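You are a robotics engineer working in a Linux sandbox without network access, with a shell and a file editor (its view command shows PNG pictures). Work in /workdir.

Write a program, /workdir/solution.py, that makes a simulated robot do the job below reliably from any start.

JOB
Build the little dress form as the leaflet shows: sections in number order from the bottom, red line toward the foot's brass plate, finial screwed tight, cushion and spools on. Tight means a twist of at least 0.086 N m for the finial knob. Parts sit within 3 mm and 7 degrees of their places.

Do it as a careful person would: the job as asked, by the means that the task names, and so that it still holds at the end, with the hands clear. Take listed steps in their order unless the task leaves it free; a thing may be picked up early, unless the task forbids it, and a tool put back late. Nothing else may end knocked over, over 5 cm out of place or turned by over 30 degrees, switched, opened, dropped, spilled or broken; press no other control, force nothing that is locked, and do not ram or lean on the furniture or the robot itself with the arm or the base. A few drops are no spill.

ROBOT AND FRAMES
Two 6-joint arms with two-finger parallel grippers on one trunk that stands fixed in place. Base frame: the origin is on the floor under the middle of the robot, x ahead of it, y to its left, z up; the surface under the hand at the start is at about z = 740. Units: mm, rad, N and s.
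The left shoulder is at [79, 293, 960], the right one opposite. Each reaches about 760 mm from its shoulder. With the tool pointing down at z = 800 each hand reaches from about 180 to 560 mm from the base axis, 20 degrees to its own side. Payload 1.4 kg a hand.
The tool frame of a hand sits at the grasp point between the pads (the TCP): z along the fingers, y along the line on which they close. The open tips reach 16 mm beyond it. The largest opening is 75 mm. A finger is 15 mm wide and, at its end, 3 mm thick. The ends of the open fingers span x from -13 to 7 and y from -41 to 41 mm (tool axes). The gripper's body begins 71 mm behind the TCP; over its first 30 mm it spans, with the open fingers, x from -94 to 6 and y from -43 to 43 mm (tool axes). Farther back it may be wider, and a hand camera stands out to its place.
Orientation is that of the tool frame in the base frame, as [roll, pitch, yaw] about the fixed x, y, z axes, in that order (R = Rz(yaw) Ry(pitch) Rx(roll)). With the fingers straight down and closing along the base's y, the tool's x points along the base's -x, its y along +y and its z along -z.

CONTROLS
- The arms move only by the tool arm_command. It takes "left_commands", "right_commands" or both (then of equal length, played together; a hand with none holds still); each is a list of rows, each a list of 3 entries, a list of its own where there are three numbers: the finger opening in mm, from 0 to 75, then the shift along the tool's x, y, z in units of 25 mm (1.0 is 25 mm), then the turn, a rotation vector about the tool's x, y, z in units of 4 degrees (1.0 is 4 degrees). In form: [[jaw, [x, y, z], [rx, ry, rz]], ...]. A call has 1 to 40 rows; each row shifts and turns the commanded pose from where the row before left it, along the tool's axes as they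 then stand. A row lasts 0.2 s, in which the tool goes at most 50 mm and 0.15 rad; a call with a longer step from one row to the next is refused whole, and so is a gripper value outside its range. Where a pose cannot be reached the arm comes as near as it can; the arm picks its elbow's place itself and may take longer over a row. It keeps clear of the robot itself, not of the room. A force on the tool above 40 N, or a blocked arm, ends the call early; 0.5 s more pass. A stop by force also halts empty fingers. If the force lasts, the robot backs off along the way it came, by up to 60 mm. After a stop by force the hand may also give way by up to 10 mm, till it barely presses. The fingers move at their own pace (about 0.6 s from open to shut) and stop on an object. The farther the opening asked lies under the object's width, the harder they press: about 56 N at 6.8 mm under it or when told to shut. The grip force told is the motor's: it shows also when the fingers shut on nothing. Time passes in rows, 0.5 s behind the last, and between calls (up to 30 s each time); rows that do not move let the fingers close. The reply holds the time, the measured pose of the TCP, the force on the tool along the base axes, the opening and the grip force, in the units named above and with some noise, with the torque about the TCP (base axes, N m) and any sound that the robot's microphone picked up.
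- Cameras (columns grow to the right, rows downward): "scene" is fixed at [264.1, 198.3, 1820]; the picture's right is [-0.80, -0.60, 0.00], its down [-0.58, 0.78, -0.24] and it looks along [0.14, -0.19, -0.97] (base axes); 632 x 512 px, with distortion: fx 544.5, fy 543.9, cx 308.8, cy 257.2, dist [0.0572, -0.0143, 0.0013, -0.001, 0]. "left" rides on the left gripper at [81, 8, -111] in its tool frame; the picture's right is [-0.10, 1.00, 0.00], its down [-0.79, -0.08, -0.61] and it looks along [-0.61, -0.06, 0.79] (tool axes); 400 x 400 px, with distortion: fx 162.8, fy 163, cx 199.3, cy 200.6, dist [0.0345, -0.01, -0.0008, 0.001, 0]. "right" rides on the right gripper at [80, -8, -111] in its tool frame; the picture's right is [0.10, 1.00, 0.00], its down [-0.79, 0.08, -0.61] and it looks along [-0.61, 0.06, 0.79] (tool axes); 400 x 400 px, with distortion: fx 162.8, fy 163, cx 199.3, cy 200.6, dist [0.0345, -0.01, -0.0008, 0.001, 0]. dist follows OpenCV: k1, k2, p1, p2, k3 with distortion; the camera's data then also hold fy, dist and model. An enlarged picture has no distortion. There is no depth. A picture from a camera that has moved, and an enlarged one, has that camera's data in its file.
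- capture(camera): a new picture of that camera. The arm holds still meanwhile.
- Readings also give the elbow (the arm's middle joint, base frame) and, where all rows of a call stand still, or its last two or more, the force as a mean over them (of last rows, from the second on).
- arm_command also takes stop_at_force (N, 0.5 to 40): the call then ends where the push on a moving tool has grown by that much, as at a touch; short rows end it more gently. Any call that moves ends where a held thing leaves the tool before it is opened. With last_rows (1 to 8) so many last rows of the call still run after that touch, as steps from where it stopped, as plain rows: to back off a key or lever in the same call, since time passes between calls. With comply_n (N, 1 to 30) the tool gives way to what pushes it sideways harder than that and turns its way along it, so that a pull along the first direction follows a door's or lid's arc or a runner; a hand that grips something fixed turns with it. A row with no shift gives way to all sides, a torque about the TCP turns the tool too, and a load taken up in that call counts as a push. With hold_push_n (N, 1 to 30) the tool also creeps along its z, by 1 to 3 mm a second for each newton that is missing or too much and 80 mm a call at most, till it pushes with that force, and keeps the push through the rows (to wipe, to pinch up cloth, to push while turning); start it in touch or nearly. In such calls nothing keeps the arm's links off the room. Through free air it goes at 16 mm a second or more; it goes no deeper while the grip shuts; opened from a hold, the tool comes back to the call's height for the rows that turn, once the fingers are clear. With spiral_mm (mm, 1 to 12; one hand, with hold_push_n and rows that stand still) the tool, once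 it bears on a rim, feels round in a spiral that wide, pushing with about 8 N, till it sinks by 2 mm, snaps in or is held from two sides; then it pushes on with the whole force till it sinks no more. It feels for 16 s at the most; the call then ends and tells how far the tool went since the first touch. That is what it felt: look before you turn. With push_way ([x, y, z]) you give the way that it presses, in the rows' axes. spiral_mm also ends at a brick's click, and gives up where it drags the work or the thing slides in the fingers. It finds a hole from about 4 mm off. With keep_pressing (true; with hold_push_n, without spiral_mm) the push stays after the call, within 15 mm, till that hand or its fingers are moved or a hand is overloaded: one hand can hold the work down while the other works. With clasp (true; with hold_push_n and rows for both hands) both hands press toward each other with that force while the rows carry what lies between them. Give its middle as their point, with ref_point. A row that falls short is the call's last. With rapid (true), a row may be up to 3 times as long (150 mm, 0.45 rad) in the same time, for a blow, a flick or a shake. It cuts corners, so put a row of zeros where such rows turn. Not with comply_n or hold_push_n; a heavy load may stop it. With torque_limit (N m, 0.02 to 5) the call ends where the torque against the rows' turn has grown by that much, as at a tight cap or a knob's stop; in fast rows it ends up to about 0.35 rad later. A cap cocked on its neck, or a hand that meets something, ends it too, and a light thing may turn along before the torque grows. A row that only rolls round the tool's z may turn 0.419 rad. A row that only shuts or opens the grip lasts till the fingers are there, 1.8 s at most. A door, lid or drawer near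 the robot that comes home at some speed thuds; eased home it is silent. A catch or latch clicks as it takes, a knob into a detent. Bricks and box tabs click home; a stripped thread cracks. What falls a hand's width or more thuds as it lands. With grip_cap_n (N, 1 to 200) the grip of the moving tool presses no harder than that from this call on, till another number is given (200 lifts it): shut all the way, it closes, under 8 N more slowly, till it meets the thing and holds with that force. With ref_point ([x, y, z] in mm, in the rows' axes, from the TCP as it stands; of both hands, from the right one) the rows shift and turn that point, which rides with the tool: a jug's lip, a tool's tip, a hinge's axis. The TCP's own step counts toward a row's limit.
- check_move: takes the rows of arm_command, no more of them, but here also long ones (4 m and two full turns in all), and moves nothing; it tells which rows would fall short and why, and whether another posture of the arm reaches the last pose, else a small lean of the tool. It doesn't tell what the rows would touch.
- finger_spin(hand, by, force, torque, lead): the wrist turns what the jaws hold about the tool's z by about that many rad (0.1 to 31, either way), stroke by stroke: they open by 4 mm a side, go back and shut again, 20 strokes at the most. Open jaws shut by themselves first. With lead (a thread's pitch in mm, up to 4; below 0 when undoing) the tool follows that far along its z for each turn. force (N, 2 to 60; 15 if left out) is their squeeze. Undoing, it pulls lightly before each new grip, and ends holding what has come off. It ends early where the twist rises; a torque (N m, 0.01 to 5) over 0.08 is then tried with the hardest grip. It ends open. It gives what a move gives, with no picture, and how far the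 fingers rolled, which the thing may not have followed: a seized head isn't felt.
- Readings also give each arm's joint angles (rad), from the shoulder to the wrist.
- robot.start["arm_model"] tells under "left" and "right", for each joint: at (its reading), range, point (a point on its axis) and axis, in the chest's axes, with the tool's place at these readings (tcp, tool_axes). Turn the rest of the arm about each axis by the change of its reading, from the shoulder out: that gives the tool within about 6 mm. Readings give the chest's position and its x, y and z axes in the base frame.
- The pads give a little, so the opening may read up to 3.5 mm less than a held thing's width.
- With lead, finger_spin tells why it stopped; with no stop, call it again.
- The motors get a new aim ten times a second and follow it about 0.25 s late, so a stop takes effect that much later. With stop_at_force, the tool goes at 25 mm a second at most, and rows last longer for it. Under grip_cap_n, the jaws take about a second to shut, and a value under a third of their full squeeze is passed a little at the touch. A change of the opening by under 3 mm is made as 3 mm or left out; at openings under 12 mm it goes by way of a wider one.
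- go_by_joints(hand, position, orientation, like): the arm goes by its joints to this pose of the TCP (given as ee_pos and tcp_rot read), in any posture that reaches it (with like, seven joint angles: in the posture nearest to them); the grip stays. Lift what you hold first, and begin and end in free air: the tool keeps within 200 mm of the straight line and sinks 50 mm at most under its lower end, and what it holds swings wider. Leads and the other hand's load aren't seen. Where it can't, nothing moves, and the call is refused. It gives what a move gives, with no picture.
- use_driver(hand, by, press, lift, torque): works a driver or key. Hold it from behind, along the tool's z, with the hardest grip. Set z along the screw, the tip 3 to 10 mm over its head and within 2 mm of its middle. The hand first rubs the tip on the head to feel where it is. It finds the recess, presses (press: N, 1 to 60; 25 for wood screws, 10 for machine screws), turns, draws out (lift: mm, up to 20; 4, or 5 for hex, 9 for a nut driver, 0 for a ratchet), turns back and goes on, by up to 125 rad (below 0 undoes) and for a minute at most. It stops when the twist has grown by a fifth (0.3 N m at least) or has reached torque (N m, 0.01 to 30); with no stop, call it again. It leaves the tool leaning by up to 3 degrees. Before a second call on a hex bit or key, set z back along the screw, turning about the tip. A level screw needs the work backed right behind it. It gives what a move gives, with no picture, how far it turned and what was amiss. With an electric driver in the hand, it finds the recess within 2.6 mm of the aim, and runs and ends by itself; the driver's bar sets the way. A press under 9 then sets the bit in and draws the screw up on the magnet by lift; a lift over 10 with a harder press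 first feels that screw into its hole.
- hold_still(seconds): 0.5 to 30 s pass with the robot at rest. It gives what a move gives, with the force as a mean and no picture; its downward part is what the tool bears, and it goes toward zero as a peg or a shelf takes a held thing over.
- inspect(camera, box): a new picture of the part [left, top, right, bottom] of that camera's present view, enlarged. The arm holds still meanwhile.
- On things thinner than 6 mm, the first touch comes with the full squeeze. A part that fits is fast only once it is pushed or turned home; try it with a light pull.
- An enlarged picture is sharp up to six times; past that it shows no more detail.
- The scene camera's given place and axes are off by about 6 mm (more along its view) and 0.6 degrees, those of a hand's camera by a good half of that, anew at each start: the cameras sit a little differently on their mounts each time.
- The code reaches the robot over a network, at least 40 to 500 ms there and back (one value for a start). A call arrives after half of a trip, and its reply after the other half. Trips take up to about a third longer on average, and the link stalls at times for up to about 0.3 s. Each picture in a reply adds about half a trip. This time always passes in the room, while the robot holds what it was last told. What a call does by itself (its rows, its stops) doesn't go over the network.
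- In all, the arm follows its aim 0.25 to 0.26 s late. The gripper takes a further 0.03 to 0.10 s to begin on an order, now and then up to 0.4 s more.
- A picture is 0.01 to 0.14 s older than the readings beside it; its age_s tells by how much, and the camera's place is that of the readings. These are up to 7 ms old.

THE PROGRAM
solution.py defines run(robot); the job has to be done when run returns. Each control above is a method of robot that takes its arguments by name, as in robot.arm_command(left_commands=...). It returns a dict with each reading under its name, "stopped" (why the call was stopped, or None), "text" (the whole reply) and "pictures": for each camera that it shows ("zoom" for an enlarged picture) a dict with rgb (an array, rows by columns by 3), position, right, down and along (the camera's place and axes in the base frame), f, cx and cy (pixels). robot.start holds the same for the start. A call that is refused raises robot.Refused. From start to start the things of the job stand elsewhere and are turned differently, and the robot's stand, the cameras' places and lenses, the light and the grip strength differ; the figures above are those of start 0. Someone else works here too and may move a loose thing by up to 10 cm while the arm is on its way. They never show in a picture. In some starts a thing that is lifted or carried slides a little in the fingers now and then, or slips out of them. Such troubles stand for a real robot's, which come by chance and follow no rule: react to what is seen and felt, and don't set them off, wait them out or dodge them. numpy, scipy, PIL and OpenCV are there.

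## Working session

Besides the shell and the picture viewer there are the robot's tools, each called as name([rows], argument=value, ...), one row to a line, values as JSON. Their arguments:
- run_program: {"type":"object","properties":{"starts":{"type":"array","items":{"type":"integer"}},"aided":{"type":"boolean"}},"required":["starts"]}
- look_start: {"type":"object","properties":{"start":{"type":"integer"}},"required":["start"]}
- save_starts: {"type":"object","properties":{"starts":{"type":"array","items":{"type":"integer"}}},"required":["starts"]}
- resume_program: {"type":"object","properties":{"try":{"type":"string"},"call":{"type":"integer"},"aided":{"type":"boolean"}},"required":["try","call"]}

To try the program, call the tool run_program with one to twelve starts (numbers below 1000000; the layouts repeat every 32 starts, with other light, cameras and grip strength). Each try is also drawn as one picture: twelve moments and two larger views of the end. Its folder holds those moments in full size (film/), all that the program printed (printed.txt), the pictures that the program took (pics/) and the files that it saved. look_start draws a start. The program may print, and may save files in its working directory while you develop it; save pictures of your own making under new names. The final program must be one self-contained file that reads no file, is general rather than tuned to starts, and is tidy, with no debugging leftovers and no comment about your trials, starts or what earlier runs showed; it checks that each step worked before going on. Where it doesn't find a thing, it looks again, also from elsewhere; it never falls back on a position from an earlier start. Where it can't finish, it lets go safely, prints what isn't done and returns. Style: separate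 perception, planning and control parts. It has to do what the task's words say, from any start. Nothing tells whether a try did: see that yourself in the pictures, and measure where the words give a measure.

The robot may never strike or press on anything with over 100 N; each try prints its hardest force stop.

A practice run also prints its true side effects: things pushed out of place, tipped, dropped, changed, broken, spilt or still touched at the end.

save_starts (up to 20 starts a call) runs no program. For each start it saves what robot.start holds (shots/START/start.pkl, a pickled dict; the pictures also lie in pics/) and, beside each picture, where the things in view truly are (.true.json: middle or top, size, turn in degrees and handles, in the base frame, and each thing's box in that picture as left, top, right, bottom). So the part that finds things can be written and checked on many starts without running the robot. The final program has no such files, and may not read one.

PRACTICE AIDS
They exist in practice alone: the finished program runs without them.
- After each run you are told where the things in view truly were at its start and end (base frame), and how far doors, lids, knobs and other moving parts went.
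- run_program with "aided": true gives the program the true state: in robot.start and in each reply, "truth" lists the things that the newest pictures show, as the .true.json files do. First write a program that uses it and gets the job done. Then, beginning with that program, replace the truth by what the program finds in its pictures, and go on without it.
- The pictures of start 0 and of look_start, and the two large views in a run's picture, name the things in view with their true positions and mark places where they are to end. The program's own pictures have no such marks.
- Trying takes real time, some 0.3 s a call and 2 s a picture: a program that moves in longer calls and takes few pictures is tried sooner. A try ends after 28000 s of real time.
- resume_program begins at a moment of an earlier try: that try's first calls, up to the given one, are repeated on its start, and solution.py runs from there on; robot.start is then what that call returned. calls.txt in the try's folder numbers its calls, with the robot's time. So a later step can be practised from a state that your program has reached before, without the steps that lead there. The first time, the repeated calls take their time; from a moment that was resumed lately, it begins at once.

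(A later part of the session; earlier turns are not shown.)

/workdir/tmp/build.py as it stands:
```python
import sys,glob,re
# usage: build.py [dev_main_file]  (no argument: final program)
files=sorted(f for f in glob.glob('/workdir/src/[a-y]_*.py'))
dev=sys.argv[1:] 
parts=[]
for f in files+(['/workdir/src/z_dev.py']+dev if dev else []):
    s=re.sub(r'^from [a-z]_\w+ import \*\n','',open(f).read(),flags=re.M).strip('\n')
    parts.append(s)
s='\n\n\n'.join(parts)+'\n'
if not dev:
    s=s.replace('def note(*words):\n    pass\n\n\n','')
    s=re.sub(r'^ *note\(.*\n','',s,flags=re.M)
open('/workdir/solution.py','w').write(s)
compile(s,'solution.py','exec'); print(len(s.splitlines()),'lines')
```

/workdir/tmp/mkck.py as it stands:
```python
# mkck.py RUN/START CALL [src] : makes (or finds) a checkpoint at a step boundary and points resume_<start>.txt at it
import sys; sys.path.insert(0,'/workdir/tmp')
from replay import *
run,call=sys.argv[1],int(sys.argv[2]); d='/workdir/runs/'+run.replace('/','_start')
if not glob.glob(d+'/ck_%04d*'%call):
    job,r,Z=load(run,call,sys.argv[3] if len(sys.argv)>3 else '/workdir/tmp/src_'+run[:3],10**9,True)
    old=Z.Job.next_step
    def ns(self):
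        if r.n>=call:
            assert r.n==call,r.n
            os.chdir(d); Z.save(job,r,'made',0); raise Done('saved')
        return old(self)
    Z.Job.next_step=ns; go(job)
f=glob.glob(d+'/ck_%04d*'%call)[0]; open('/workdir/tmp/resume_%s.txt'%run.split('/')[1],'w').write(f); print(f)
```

```bash
cd /workdir && python3 tmp/build.py tmp/main_all.py && python3 tmp/mkck.py 039/135 403 && cat tmp/main_until.py && cat tmp/main_all.py
```

```text
2605 lines
/workdir/runs/039_start135/ck_0403_add_cushion.pkl
def dev_main(job, r):
    stop = open('/workdir/tmp/until.txt').read().strip()
    old = Job.next_step
    def until(self):
        step = old(self)
        return None if step and (step[0].__name__ + ' ' + step[1]).startswith(stop) else step
    Job.next_step = until
    run_all(job, r)
def dev_main(job, r):
    run_all(job, r)
```

```bash
cd /workdir && echo "add hem board" > tmp/until.txt && python3 tmp/build.py tmp/main_until.py
```

```text
2611 lines
```

resume_program(try="039_start135", call=403, aided=true)

```text
start 135: the program ran to its end; ended at 1114 s after 112 calls; force stops 0; side effects: none; picture: runs/040_start135/film.png
truly, at the start (base frame, mm): iron foot middle [658.0, -201.0, 763.0], turned -6.0 degrees; pin cushion ring middle [381.0, 43.0, 750.0], turned -92.0 degrees; turned pole middle [472.0, 154.0, 786.0], turned 101.0 degrees; hem board middle [400.0, -234.0, 753.0], turned 89.0 degrees; hem section middle [505.0, -400.0, 755.0], turned 1.0 degrees; hip section middle [407.0, 301.0, 754.0], turned -43.0 degrees; seat section middle [515.0, -68.0, 754.0], turned 84.0 degrees; belly section middle [641.0, 49.0, 754.0], turned 175.0 degrees; waist section middle [386.0, -355.0, 754.0], turned 120.0 degrees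; rib section middle [375.0, 169.0, 754.0], turned -66.0 degrees; bust section middle [494.0, -237.0, 754.0], turned -176.0 degrees; shoulder section middle [696.0, -51.0, 763.0], turned -168.0 degrees; neck piece middle [668.0, -304.0, 749.0], turned 85.0 degrees; short thread spool middle [760.0, -429.0, 756.0], turned 45.0 degrees; short thread spool middle [347.0, -459.0, 756.0], turned -121.0 degrees; finial knob middle [371.0, -32.0, 754.0], turned 7.0 degrees
truly, at the end (base frame, mm): iron foot middle [352.0, 4.0, 763.0], turned 91.0 degrees; pin cushion ring middle [353.0, 5.0, 762.0], turned -87.0 degrees; turned pole middle [352.0, 4.0, 800.0], turned 1.0 degrees; hem board middle [400.0, -234.0, 753.0], turned 89.0 degrees; hem section middle [505.0, -400.0, 755.0], turned 1.0 degrees; hip section middle [401.0, 283.0, 754.0], turned 97.0 degrees; seat section middle [515.0, -68.0, 754.0], turned 84.0 degrees; belly section middle [641.0, 49.0, 754.0], turned 175.0 degrees; waist section middle [390.0, -359.0, 755.0], turned 70.0 degrees; rib section middle [367.0, 426.0, 754.0], turned 122.0 degrees; bust section middle [522.0, -216.0, 754.0], turned -90.0 degrees; shoulder section middle [567.0, -497.0, 763.0], turned 58.0 degrees; neck piece middle [668.0, -304.0, 749.0], turned 85.0 degrees; short thread spool middle [353.0, -58.0, 768.0], turned 120.0 degrees; short thread spool middle [352.0, 65.0, 768.0], turned -31.0 degrees; finial knob middle [467.0, -316.0, 754.0], turned -41.0 degrees
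Not finished: not on the form: hem board, section 1, section 2, section 3, section 4, section 5, section 6, section 7, shoulder, neck, finial.
```

```bash
cd /workdir && grep -v "measure \(section\|hem\|neck\|shoulder\|finial\|foot\)" runs/040_start135/log.txt | cut -c1-170 | sed -n 1,60p
```

```text
[c403 p0 t799] RESUMED /workdir/runs/039_start135/ck_0403_add_cushion.pkl 
[c403 p0 t799] ===== add cushion 
[c403 p0 t799] plan cushion fit left 3.56 0.48 0.01 
[c408 p1 t815] measure cushion q=0.83 n=260 px=0.22 True 2.54  chi=0
[c409 p2 t815] measure pole q=0.86 n=96 px=0.98 True 0.76  chi=2
[c410 p2 t822] settle [-1.5  1.7 -0.3] 
[c411 p2 t826] settle [-1.1 -1.4 -1.3] 
[c413 p3 t828] measure cushion q=0.77 n=235 px=0.23 True 1.43  chi=2
[c413 p3 t828] at [ 1.8 -0.9 -0.5] 
[c414 p3 t831] gripped cushion gap 57.20 width 57.80 force [0.1 0.3 0.9] moved [ 2.1 -0.4 -0.1] 
[c416 p4 t833] measure cushion q=0.69 n=208 px=0.23 True 3.31  chi=1
[c416 p4 t833] lifted cushion gap 57.20 force [-1.  -0.1 -0.5] moved [ 1.6 -2.5 -0.6  1.9  0.4 -0. ] 
[c419 p5 t840] measure cushion q=0.67 n=201 px=0.23 True 2.38  chi=2
[c420 p6 t840] measure cushion q=0.67 n=164 px=0.30 True 0.88  chi=0
[c422 p7 t847] measure cushion q=0.67 n=181 px=0.27 True 0.87  chi=0
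[c422 p7 t847] align [-1.3  1.8 25.6  0.1 -0.  -0. ] 
[c424 p8 t852] measure cushion q=0.66 n=178 px=0.27 True 0.86  chi=0
[c424 p8 t852] align [ 0.2 -0.7 26.9 -0.1  0.   0. ] 
[c425 p8 t859] down 17.50 [-2.2  3.8 12.4] force [-0.5 -0.3  0. ] 
[c426 p8 t865] down -0.50 [-1.6  1.5  5.1] force [-2.5  1.9  6.6] 
[c427 p8 t871] down -0.50 [-2.1 -0.   5.4] force [-2.3  2.4  8.3] 
[c428 p8 t876] down -0.50 [0.3 2.1 4.6] force [-1.9  1.4  6.3] 
[c430 p9 t878] measure cushion q=0.38 n=106 px=0.27 False 0.86  chi=2
[c430 p9 t878] measure cushion q=0.37 n=104 px=0.27 False 2.37  chi=2
[c430 p9 t878] measure cushion q=0.47 n=142 px=0.27 True 7.02  chi=6
[c430 p9 t878] seated [ -1.7   3.    8.8 -10.6  -3.4  -0.3] 
[c433 p10 t889] measure cushion q=0.46 n=135 px=0.27 True 0.93  chi=11
[c433 p10 t889] align [-0.2  1.1 24.8 -1.3 -0.9 -0. ] 
[c435 p11 t894] measure cushion q=0.49 n=140 px=0.28 True 0.89  chi=7
[c435 p11 t894] align [ 0.5 -1.3 26.3 -0.9 -1.1 -0. ] 
[c437 p12 t899] measure cushion q=0.45 n=131 px=0.27 True 0.88  chi=1
[c437 p12 t899] align [-1.1 -1.  26.  -0.2 -0.3 -0. ] 
[c439 p13 t904] measure cushion q=0.50 n=145 px=0.27 True 0.87  chi=0
[c439 p13 t904] align [-1.1  1.3 25.8  0.  -0.2 -0. ] 
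[c440 p13 t910] down 17.50 [-2.3 -1.9 13.5] force [-0.2  0.8 -0.1] 
[c441 p13 t917] down -0.50 [-1.8 -0.6  4.2] force [-0.7  0.1  1.7] 
[c442 p13 t922] down -0.50 [-1.4 -0.1  1.8] force [-0.2  0.   0.6] 
[c443 p13 t927] down -0.50 [-2.5 -0.3  0.6] force [-0.8  0.6  1. ] 
[c445 p14 t929] measure cushion q=0.35 n=100 px=0.27 False 0.87  chi=4
[c445 p14 t929] measure cushion q=0.76 n=211 px=0.27 True 2.37  chi=26
[c445 p14 t929] seated [ 1.  -1.2  1.9  7.5 -0.8  0. ] 
[c448 p15 t937] measure cushion q=0.72 n=203 px=0.27 True 0.90  chi=2
[c448 p15 t937] align [ 2.1  0.3 26.1  0.2 -0.7 -0. ] 
[c450 p16 t942] measure cushion q=0.73 n=209 px=0.27 True 0.87  chi=0
[c450 p16 t942] align [-0.8 -0.4 25.3  0.1  0.1  0. ] 
[c451 p16 t948] down 17.50 [ 1.2 -1.2 14.2] force [ 0.8 -1.3  0. ] 
[c452 p16 t955] down -0.50 [ 1.1 -1.4  1.9] force [-1.7  0.9  2.8] 
[c453 p16 t960] down -0.50 [ 1.3 -1.6  2.2] force [0.6 0.4 4.6] 
[c454 p16 t965] down -0.50 [ 0.7 -1.9  1.8] force [0.1 0.4 3.2] 
[c456 p17 t967] measure cushion q=0.79 n=224 px=0.27 True 0.86  chi=4
[c456 p17 t967] seated [ 1.3 -1.5  2.4 -1.  -0.9 -0. ] 
[c459 p18 t971] measure cushion q=0.82 n=249 px=0.27 True 2.41  chi=2
[c459 p18 t971] left [ 0.2  0.9 -0.3  0.6  0.8 -0. ] 
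[c459 p18 t971] ===== add yellow spool 
[c459 p18 t971] plan yellow spool fit right 1.87 0.38 0.00 
[c464 p19 t986] measure yellow spool q=0.92 n=310 px=0.19 True 2.42  chi=1
[c466 p20 t993] settle [-0.4 -1.2 -0.2] 
[c468 p21 t994] measure yellow spool q=0.83 n=268 px=0.19 True 1.35  chi=3
[c468 p21 t994] at [-0.8  0.8  0. ] 
[c469 p21 t998] gripped yellow spool gap 27.80 width 28.57 force [-0.6  0.3  1.1] moved [-0.5  0.5  1. ] 
```

```bash
cd /workdir && cat tmp/build.py && cat tmp/lint.py && python3 tmp/build.py && python3 tmp/lint.py | cut -c1-230 | head -50
```

```text
import sys,glob,re
# usage: build.py [dev_main_file]  (no argument: final program)
files=sorted(f for f in glob.glob('/workdir/src/[a-y]_*.py'))
dev=sys.argv[1:] 
parts=[]
for f in files+(['/workdir/src/z_dev.py']+dev if dev else []):
    s=re.sub(r'^from [a-z]_\w+ import \*\n','',open(f).read(),flags=re.M).strip('\n')
    parts.append(s)
s='\n\n\n'.join(parts)+'\n'
if not dev:
    s=s.replace('def note(*words):\n    pass\n\n\n','')
    s=re.sub(r'^ *note\(.*\n','',s,flags=re.M)
open('/workdir/solution.py','w').write(s)
compile(s,'solution.py','exec'); print(len(s.splitlines()),'lines')
import ast,builtins,sys,symtable,re
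src=open('/workdir/solution.py').read(); tree=ast.parse(src)
top=symtable.symtable(src,'s','exec'); names={s.get_name() for s in top.get_symbols() if s.is_assigned() or s.is_imported() or s.is_namespace()}|set(dir(builtins))
used=set()
def walk(t):
    for s in t.get_symbols():
        if s.is_referenced() and (s.is_global() or t is top):
            used.add(s.get_name())
            if s.get_name() not in names: print('undefined',s.get_name(),'in',t.get_name())
        if t is not top and t.get_type()=='function' and s.is_local() and not s.is_referenced() and not s.get_name().startswith(('_','.')) and not any(s.get_name() in [x.get_name() for x in c.get_symbols()] for c in t.get_children()) and s.get_name()!='self': print('unused local',s.get_name(),'in',t.get_name())
    for c in t.get_children(): walk(c)
walk(top)
print('unused globals',sorted(n for n in names-used-set(dir(builtins))))
defs={n.name for n in ast.walk(tree) if isinstance(n,ast.FunctionDef)}; stores={n.attr for n in ast.walk(tree) if isinstance(n,ast.Attribute) and isinstance(n.ctx,ast.Store)}
loads={n.attr for n in ast.walk(tree) if isinstance(n,ast.Attribute) and isinstance(n.ctx,ast.Load)}
print('self attrs undefined',sorted({n.attr for n in ast.walk(tree) if isinstance(n,ast.Attribute) and ast.unparse(n.value).split('[')[0] in('self','arm','eye','belief','job','self.belief','self.planner','self.arms','self.eyes') and isinstance(n.ctx,ast.Load)}-defs-stores))
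print('never used',sorted((defs|stores)-loads-used))
print('long lines',[i+1 for i,l in enumerate(src.splitlines()) if len(l)>120][:30])
2447 lines
unused local z in loft
unused local first in paint
unused local face in paint
unused local z in with_mark
unused local front in with_mark
unused local x in with_holes
unused local shape in falls_of
unused local last in falls_of
unused local outline in add_finger
unused local gap in finger_shapes
unused local through in cast
unused local T in hand_solids
unused local left_out in part_solids
unused local T in part_solids
unused local base in candidates
unused local seen in candidates
unused local base in holds_of
unused local side in grasps_of
unused local gap in headroom
unused local left_out in room
unused local inward in neighbours
unused local shape in places_inward
unused local side in paced
unused local marks in paced
unused local push in wiggle
unused local robot in __init__
unused local now in unload
unused local hand in turn_finial
unused local centre in turn_finial
unused local part in stage
unused local name in fasten
unused local name in finish
unused globals ['falls_of', 'outline', 'run', 'section_shape', 'wrap']
self attrs undefined ['items', 'values']
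never used ['falls_of', 'force', 'outline', 'plate', 'run', 'scatter', 'section_shape', 'share', 'wrap']
long lines [306, 951, 1175, 1327, 1535, 1952]
```

```bash
cd /workdir && cat src/c_vision.py src/d_belief.py
```

```text
from b_shapes import *

# ======================================================================================================
# Perception: one picture
# ======================================================================================================


def colour_features(rgb):
    """Log brightness, log red/green and log blue/green."""
    logs = np.log(rgb + 6.0)
    return np.stack([logs.mean(-1), logs[..., 0] - logs[..., 1], logs[..., 2] - logs[..., 1]], -1)


class View:
    """A picture with its lens."""

    def __init__(self, image, focal, centre, lens):
        self.image, self.focal, self.centre, self.lens = image, focal, centre, lens
        self.extent = np.array(image.shape[1::-1])

    @classmethod
    def of(cls, picture):
        return cls(picture["rgb"].astype(np.float32), np.array([picture["f"], picture.get("fy", picture["f"])]),
                   np.array([picture["cx"], picture["cy"]]), picture.get("dist"))

    def shrunk(self, factor):
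        if factor < 1.2:
            return self
        size = np.round(self.extent / factor).astype(int)
        scale = size / self.extent
        return View(cv2.resize(self.image, tuple(size), interpolation=cv2.INTER_AREA), self.focal * scale,
                    (self.centre + 0.5) * scale - 0.5, self.lens)

    def distort(self, x):
        if self.lens is None:
            return x
        k1, k2, p1, p2 = self.lens[:4]
        r2 = np.minimum((x ** 2).sum(-1, keepdims=True), 4)
        return (x * (1 + k1 * r2 + k2 * r2 ** 2) + 2 * x[..., :1] * x[..., 1:] * [p1, p2]
                + (r2 + 2 * x ** 2) * [p2, p1])

    def project(self, points):
        """Pixels of points given in the camera's frame."""
        return self.distort(points[..., :2] / np.maximum(points[..., 2:], 1)) * self.focal + self.centre

    def rays(self, pixels):
        x = seen = (pixels - self.centre) / self.focal
        for _ in range(4):
            x = x + seen - self.distort(x)
        return np.concatenate([x, np.ones_like(x[..., :1])], -1)

    def holds(self, pixels, border=0):
        return ((pixels >= border) & (pixels <= self.extent - 1 - border)).all(-1)

    def silhouette(self, solids, grown=0):
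        """Mask of the pixels that the solids (shape, pose in the camera) cover."""
        mask = np.zeros(self.image.shape[:2], np.uint8)
        for shape, T in solids:
            points = carry(T, shape.vertices)
            if points[:, 2].min() > 5:
                pixels = np.round(np.clip(self.project(points), -4000, 4000) * 8).astype(np.int32)
                cv2.fillConvexPoly(mask, cv2.convexHull(pixels), 1, shift=3)
        return cv2.dilate(mask, np.ones((2 * grown + 1,) * 2, np.uint8)) > 0


def sample(image, pixels):
    return cv2.remap(image, pixels.astype(np.float32), None, cv2.INTER_LINEAR, borderMode=cv2.BORDER_REPLICATE)


def cast(rays, solids):
    """Depth and material (-1 for none) of what rays (x, y, 1) meet first."""
    depth, material = np.full(len(rays), 1e5), np.full(len(rays), -1)
    for shape, T in solids:
        points = carry(T, shape.vertices)
        if points[:, 2].min() < 5:
            continue
        flat = points[:, :2] / points[:, 2:]
        near = np.flatnonzero(((rays[:, :2] > flat.min(0)) & (rays[:, :2] < flat.max(0))).all(1))
        if not len(near):
            continue
        normals, corners = shape.normals @ T[:3, :3].T, points[shape.faces]
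        offsets = (normals * corners[:, 0]).sum(1)
        facing = np.flatnonzero(offsets < 0)
        corners, through = corners[facing], rays[near]
        inside = np.all([through @ np.cross(corners[:, i], corners[:, i - 1]).T >= 0 for i in range(3)], 0)
        ray, face = np.nonzero(inside)
        ray, face = near[ray], facing[face]
        z = offsets[face] / np.minimum((rays[ray] * normals[face]).sum(1), -1e-9)
        np.minimum.at(depth, ray, z)
        first = z <= depth[ray]
        material[ray[first]] = shape.materials[face[first]]
    return depth, material


class Outline:
    """Points on the visible edges of a posed shape, each matched to an edge in the picture."""

    def __init__(self, view, shape, T, others, reach, on_felt):
        self.view = view
        self.spread(shape, T, others)
        if len(self.points):
            self.match(reach, on_felt)

    def spread(self, shape, T, others):
        view, vertices = self.view, carry(T, shape.vertices)
        facing = ((shape.normals @ T[:3, :3].T) * vertices[shape.faces[:, 0]]).sum(1) < 0
        a, b, one, two, sharp = shape.edges.T
        shown = (facing[one] != facing[two]) | (facing[one] & (sharp > 0))
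        a, b, pixels = a[shown], b[shown], view.project(vertices)
        lengths = np.minimum(norm(pixels[b] - pixels[a], axis=1), 1000) + 1e-9
        ends = np.cumsum(lengths)
        step = max(3.0, ends[-1] / 400)
        along = np.arange(step / 2, ends[-1], step)
        edge = np.searchsorted(ends, along)
        a, b, share = a[edge], b[edge], ((ends[edge] - along) / lengths[edge])[:, None]
        points = vertices[a] * share + vertices[b] * (1 - share)
        normals = (pixels[b] - pixels[a])[:, ::-1] * [1, -1] / lengths[edge, None]
        rays = points / np.maximum(points[:, 2:], 1)
        aside = np.pad(normals, ((0, 0), (0, 1))) * np.maximum(0.3 / np.maximum(points[:, 2:], 1), 1 / view.focal[0])
        depth, material = cast(np.vstack([rays, rays - aside, rays + aside]), [(shape, T), *others])
        depth, material = depth.reshape(3, -1), material.reshape(3, -1)
        seen = (depth[0] > points[:, 2] - 1) & (points[:, 2] > 10) & view.holds(view.project(points), 3)
        self.points, self.normals = carry(inv(T), points[seen]), normals[seen]
        self.pixels, self.sides = view.project(points[seen]), material[1:, seen]

    def match(self, reach, on_felt):
        """Seeks along each normal the step in colour that the materials on the two sides should give."""
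        offsets = np.arange(-reach - 3, reach + 3.01, 0.5)
        lines = self.pixels[:, None] + self.normals[:, None] * offsets[:, None]
        tangents = (self.normals[:, ::-1] * [1, -1])[:, None]
        profiles = sum(sample(self.view.image, lines + tangents * k) for k in (-1.5, 0, 1.5)) / 3
        slopes = 2 * ndimage.gaussian_filter1d(colour_features(profiles + 6), 1.6, axis=1, order=1)
        expected = PALETTE[np.maximum(self.sides[1], 0)] - PALETTE[np.maximum(self.sides[0], 0)]
        tint = norm(expected[:, 1:], axis=1)
        weights = np.column_stack([0.7 * np.clip(expected[:, 0] / 0.5, -1, 1),
                                   2.0 * expected[:, 1:] / np.maximum(tint, 0.18)[:, None]])
        scores = (slopes * weights[:, None]).sum(2) + 0.3 * abs(slopes[..., 0])
        self.contrast = np.clip(tint / 0.2 + abs(expected[:, 0]) / 0.7, 0.15, 1)
        if not on_felt:
            free = (self.sides < 0).any(0)
            scores[free] = (1.6 * norm(slopes[..., 1:], axis=2) + abs(slopes[..., 0]))[free]
        rows = np.arange(len(scores))
        best = (scores * np.exp(-0.5 * (offsets / reach) ** 2) * (abs(offsets) <= reach)).argmax(1)
        best = np.clip(best, 4, len(offsets) - 5)
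        light = ndimage.gaussian_filter1d((profiles / 255) ** 2.2, 1.6, axis=1, order=1)
        ridge = (light * light[rows, best][:, None]).sum(2)
        window = best[:, None] + np.arange(-3, 4)
        peak = window[rows, ridge[rows[:, None], window].argmax(1)]
        before, top, after = (ridge[rows, peak + k] for k in (-1, 0, 1))
        fine = np.clip(0.5 * (before - after) / np.minimum(before - 2 * top + after, -1e-12), -1, 1)
        self.found = self.pixels + self.normals * (offsets[peak] + 0.5 * fine)[:, None]
        self.strength = np.clip((scores[rows, best] - 0.025) / 0.06, 0, 1) * (abs(peak - best) < 3)

    def errors(self, T):
        """The distances in pixels left at pose T, and how a twist of T shrinks them."""
        points = carry(T, self.points)
        across = self.normals * self.view.focal / points[:, 2:]
        pull = np.column_stack([across, -(across * points[:, :2]).sum(1) / points[:, 2]]) @ T[:3, :3]
        return (((self.found - self.view.project(points)) * self.normals).sum(1),
                np.hstack([pull, np.cross(self.points, pull)]))


class Sighting:
    """A shape fitted to a picture: its pose in the camera, how well it fits, and what the picture tells of it."""

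    def __init__(self, view, shape, guess, doubt, others, on_felt, slack, start=None):
        """The guess has the covariance doubt; the edges are sought up to slack mm from the start."""
        self.shape, self.pose = shape, guess if start is None else start
        self.quality = self.support = self.marked = 0.0
        self.pixel = pixel = max(carry(guess, shape.middle)[2], 30) / view.focal[0]
        trust = np.linalg.inv(doubt + np.diag([0.01] * 3 + [1e-6] * 3))
        coarse = max(slack / pixel / 5, 1)
        for factor, reach in ((coarse, 5), (coarse, 3), (coarse ** 0.5, 3), (1, 2)):
            outline = Outline(view.shrunk(factor), shape, self.pose, others, reach, on_felt)
            if len(outline.points) < 12:
                return
            for scale in (reach / 2, reach / 4, 0.6):
                errors, slopes = outline.errors(self.pose)
                weights = outline.strength / (1 + (errors / scale) ** 2) ** 2
                weighted = slopes.T * weights / (0.25 * max(1, weights.sum() / 80))
                self.information, pull = weighted @ slopes, weighted @ errors
                step = np.linalg.solve(self.information + trust, pull + trust @ twist(inv(self.pose) @ guess))
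                self.pose, self.pull = self.pose @ nudge(step), pull - self.information @ step
        close = abs(outline.errors(self.pose)[0]) < max(0.7, shape.tolerance / pixel)
        met = close * np.minimum(2 * outline.strength, 1)
        self.support = outline.contrast @ met
        self.quality = self.support / outline.contrast.sum()
        marks = np.isin(outline.sides, [MATERIAL["red"], MATERIAL["brass"]]).any(0)
        self.marked = met[marks].sum() / (marks.sum() + 1)
        self.outline = outline

    def measurement(self, expected):
        """The twist from an expected pose to the seen one, and its covariance."""
        noise = np.linalg.inv(self.information + np.diag([1e-4] * 3 + [1e-1] * 3))
        middle = carry(self.pose, self.shape.middle)
        ray = middle @ self.pose[:3, :3]
        relative = 0.5 * self.pixel / self.shape.size
        bias = np.diag([(0.2 * self.pixel + 0.04) ** 2] * 3 + [(1.5 * relative + 0.002) ** 2] * 3)
        bias[:3, :3] += np.outer(ray, ray) * (relative + 0.001) ** 2
        lever = adjoint(shift(*self.shape.middle))
        return twist(inv(expected) @ self.pose) + noise @ self.pull, noise + lever @ bias @ lever.T


def felt_share(features):
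    """How surely each pixel is felt, from its colour features next to the felt's. Shade is warmer than full light."""
    tint = features[..., 1:] - np.clip(-features[..., :1], 0, 1) * np.float32([0.09, -0.2])
    return 1 / (1 + np.exp(np.clip((norm(tint, axis=-1) - 0.19) / 0.025, -20, 20)))


class Colouring:
    """How well each pixel of a picture suits each material; rates poses of a shape by that."""

    def __init__(self, view, felt, hidden, behind=()):
        """Hidden solids count neither way. Solids that may lie behind the shape claim the pixels that suit them."""
        self.view = view = view.shrunk(view.focal[0] / 260)
        features = colour_features(cv2.GaussianBlur(view.image, (0, 0), 0.6)) - felt
        bare = felt_share(features)
        spread = 0.11 + 0.12 * norm(PALETTE[:, 1:], axis=1)
        distance = ((features - PALETTE[:, None, None]) / np.column_stack([spread * 0 + 0.55, spread, spread])
                    [:, None, None]) ** 2
        maps = (1 - bare) * (0.1 + 0.9 * np.exp(-0.5 * distance.sum(3)))
        rows, columns = np.nonzero(view.silhouette(behind))
        if len(rows):
            expected = cast(view.rays(np.column_stack([columns, rows])), behind)[1]
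            maps[:, rows, columns] -= maps[expected, rows, columns] * (expected >= 0)
        maps -= bare
        maps[MATERIAL["felt"]] = 0
        self.maps = np.pad(maps * ~view.silhouette(hidden), ((0, 0), (1, 1), (1, 1)))

    def cover(self, shape, poses):
        """How much of the picture suits a shape at each pose, and how much it covers there."""
        turned = poses[:, :3, :3].transpose(0, 2, 1)
        points = shape.patches @ turned + poses[:, None, :3, 3]
        facing = -np.einsum("ijk,ijk->ij", shape.patch_normals @ turned, points)
        pixels = np.clip(self.view.project(points) + 1.5, 0, self.view.extent + 1).astype(int)
        suits = self.maps[shape.patch_materials, pixels[..., 1], pixels[..., 0]]
        areas = np.maximum(facing, 0) / np.maximum(points[..., 2], 30) ** 3 * shape.patch_area
        return (areas * suits).sum(1), areas.sum(1)

    def rate(self, shape, poses):
        """Grows with the area that a shape covers at each pose and with the share of it that suits."""
        suited, area = self.cover(shape, poses)
        return suited * abs(suited) / (area + 1e-9)

    def climb(self, shape, start, doubt, count=300, rounds=4):
        """The best rated pose near a start with the covariance doubt, and its rating."""
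        random = np.random.default_rng(0)
        values, vectors = np.linalg.eigh(doubt)
        root = vectors * np.sqrt(np.maximum(values, 0))
        for scale in 0.55 ** np.arange(rounds):
            twists = random.normal(size=(count, 6)) @ root.T * scale
            twists[0] = 0
            poses = np.tile(np.eye(4), (count, 1, 1))
            poses[:, :3, :3], poses[:, :3, 3] = Rotation.from_rotvec(twists[:, 3:]).as_matrix(), twists[:, :3]
            ratings = self.rate(shape, start @ poses)
            start = start @ poses[ratings.argmax()]
        return start, ratings.max()
from c_vision import *

# ======================================================================================================
# Perception: what is known of the arms and the parts
# ======================================================================================================

# How an arm's true pose departs from its readings: joint offsets, sag per N m, play, a rest that changes with
# the posture, and twists of the shoulder and of the camera on its mount. Usual values and their spread.
OFFSET, SAG, PLAY, REST, STAND, SEAT = (slice(6 * i, 6 * i + 6) for i in range(6))
ARM_USUAL = np.concatenate([
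    [0, 0.005, 0, 0, 0, 0], [0, 0.0007, 0.0005, 0.009, 0.015, 0], [-0.003, -0.0008, 0, 0, -0.0016, -0.0006],
    np.zeros(6), [0, 0, 0, -0.0015, -0.016, 0], np.zeros(6)])
ARM_SPREAD = np.concatenate([
    [0.012, 0.01, 0.01, 0.03, 0.035, 0.045], [0, 0.0006, 0.0006, 0.006, 0.008, 0], [0.0012] + [0.0008] * 5,
    [0.0015, 0.001, 0.001, 0.0013, 0.0016, 0.0016], [7, 4, 5, 0.003, 0.006, 0.001], [3, 3, 6, 0.006, 0.006, 0.006]])
# How much less sure the pose of a fallen part is.
FALLEN = np.array([0, 0, 1.5, 0.08, 0.08, 0])


class Setback(Exception):
    """A step did not work out as planned."""


def on_table(across, turn):
    """The spread of a part that stands on the table."""
    return np.array([across, across, 0.1, 0.002, 0.002, turn])


class Belief:
    """A Kalman filter over the calibration of both arms and the poses of the parts."""

    def __init__(self):
        sizes = {**{side: len(ARM_USUAL) for side in SIDES}, **{name: 6 for name in SHAPES}}
        ends = np.cumsum(list(sizes.values()))
        self.slot = {key: slice(end - size, end) for (key, size), end in zip(sizes.items(), ends)}
        self.covariance = np.diag(np.concatenate([ARM_SPREAD, ARM_SPREAD, np.zeros(6 * len(SHAPES))]) ** 2)
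        self.arm = {side: ARM_USUAL.copy() for side in SIDES}
        self.q, self.pushed = {side: np.zeros(6) for side in SIDES}, {side: np.zeros(6) for side in SIDES}
        self.borne, self.poses, self.holder, self.met = dict.fromkeys(SIDES, 0.0), {}, {}, set()

    def read(self, side, q, lag, borne):
        """Takes in an arm's joint angles, how far they trail their command, and the weight that it bears."""
        kept = math.exp(-norm(q - self.q[side]) / 0.5)
        rest = np.arange(REST.start, REST.stop) + self.slot[side].start
        self.arm[side][REST] *= kept
        self.covariance[rest] *= kept
        self.covariance[:, rest] *= kept
        self.covariance[rest, rest] += (1 - kept ** 2) * ARM_SPREAD[REST] ** 2
        self.q[side], self.pushed[side], self.borne[side] = q, np.clip(lag / 0.004, -1, 1), borne

    def hand(self, side, q=None, pushed=None):
        """The true pose of a tool, now or at other joint readings."""
        arm = self.arm[side]
        q = self.q[side] if q is None else q
        pushed = self.pushed[side] if pushed is None else pushed
        rest = arm[REST] * math.exp(-norm(q - self.q[side]) / 0.5)
        torques = gravity_torques(*chain(side, q), self.borne[side])
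        true = q + arm[OFFSET] + arm[SAG] * torques + arm[PLAY] * pushed + rest
        return shift(*SHOULDER[side]) @ nudge(arm[STAND]) @ shift(*-SHOULDER[side]) @ forward(side, true)

    def mount(self, side):
        return MOUNT[side] @ nudge(self.arm[side][SEAT])

    def camera(self, side):
        return self.hand(side) @ self.mount(side)

    def readings_for(self, side, T):
        """The joint readings at which the tool truly has the pose T, and their margin to the limits."""
        told = T
        for _ in range(3):
            q = joints(side, told)[0]
            told = forward(side, q) @ inv(self.hand(side, q)) @ T
        return joints(side, told)

    def where(self, name):
        if name not in self.poses:
            raise Setback(f"the {name} has gone from its place")
        return self.hand(self.holder[name]) @ self.poses[name] if name in self.holder else self.poses[name]

    @property
    def lost(self):
        return self.met - set(self.poses)

    def fallen(self, name):
        return name not in self.holder and lean(self.poses[name]) > 0.5

    def on_foot(self, name):
        """Whether a part is on or over the foot."""
        if name == "foot" or "foot" not in self.poses or self.fallen(name):
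            return False
        return norm((self.where(name) - self.where("foot"))[:2, 3]) < 70

    def put(self, name, T, spread, holder=None):
        """Starts afresh on a part; a held part's pose is given in the tool's frame."""
        self.forget(name)
        self.poses[name] = T
        self.met.add(name)
        if holder:
            self.holder[name] = holder
        slot = self.slot[name]
        self.covariance[slot], self.covariance[:, slot] = 0, 0
        self.loosen(name, spread + FALLEN * self.fallen(name))

    def put_on(self, name, under, T, spread):
        """Starts afresh on a part that rests on another, and so shares that one's errors."""
        self.put(name, T, spread)
        own, other, carried = self.slot[name], self.slot[under], adjoint(inv(T) @ self.poses[under])
        shared = carried @ self.covariance[other]
        self.covariance[own] += shared
        self.covariance[:, own] += shared.T
        self.covariance[own, own] += shared[:, other] @ carried.T

    def loosen(self, name, spread):
        """Allows for a part having moved. The pole's turn, which hardly shows, is kept by fingers and socket."""
        if name == "pole" and (name in self.holder or self.on_foot(name)):
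            spread = spread * [1, 1, 1, 1, 1, 0]
        shape = SHAPES[name]
        level = adjoint(pose(self.poses[name][:3, :3].T, shape.middle) if self.fallen(name) else np.eye(4))
        self.covariance[self.slot[name], self.slot[name]] += level @ np.diag(np.square(spread)) @ level.T

    def forget(self, name):
        self.poses.pop(name, None)
        self.holder.pop(name, None)

    def hand_slopes(self, side):
        """How the state twists a tool, in the base frame."""
        T, points, axes = chain(side, self.q[side])
        screws = np.hstack([np.cross(points, axes), axes]).T
        slopes = np.zeros((6, len(self.covariance)))
        slopes[:, self.slot[side]] = np.hstack([
            screws, screws * gravity_torques(T, points, axes, self.borne[side]), screws * self.pushed[side], screws,
            adjoint(shift(*SHOULDER[side])), np.zeros((6, 6))])
        return slopes

    def expect(self, side, name):
        """The pose of a part (None: of the hand itself) in a camera, and how the state twists it."""
        T = self.hand(side) if name is None else self.where(name)
        seen = inv(self.camera(side)) @ T
        slopes = np.zeros((6, len(self.covariance)))
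        if name is not None:
            moved = self.hand_slopes(self.holder[name]) if name in self.holder else 0
            slopes = adjoint(inv(T)) @ (moved - self.hand_slopes(side))
            slopes[:, self.slot[name]] = np.eye(6)
        slopes[:, self.slot[side]][:, SEAT] = -adjoint(inv(seen))
        return seen, slopes

    def doubt(self, slopes):
        return slopes @ self.covariance @ slopes.T

    def absorb(self, side, name, sighting, gate=40.0):
        """Corrects the state by a sighting, unless that is too unlikely; tells whether it did."""
        expected, slopes = self.expect(side, name)
        change, noise = sighting.measurement(expected)
        noise[5, 5] += 1.0 if name in ROUND else 0.0
        weight = np.linalg.inv(self.doubt(slopes) + noise)
        self.surprise = change @ weight @ change
        if self.surprise > gate:
            return False
        shared = self.covariance @ slopes.T
        step = shared @ weight @ change
        self.covariance -= shared @ weight @ shared.T
        self.covariance = (self.covariance + self.covariance.T) / 2
        for key in SIDES:
            self.arm[key] += step[self.slot[key]]
        for key in self.poses:
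            self.poses[key] = self.poses[key] @ nudge(step[self.slot[key]])
        return True
```

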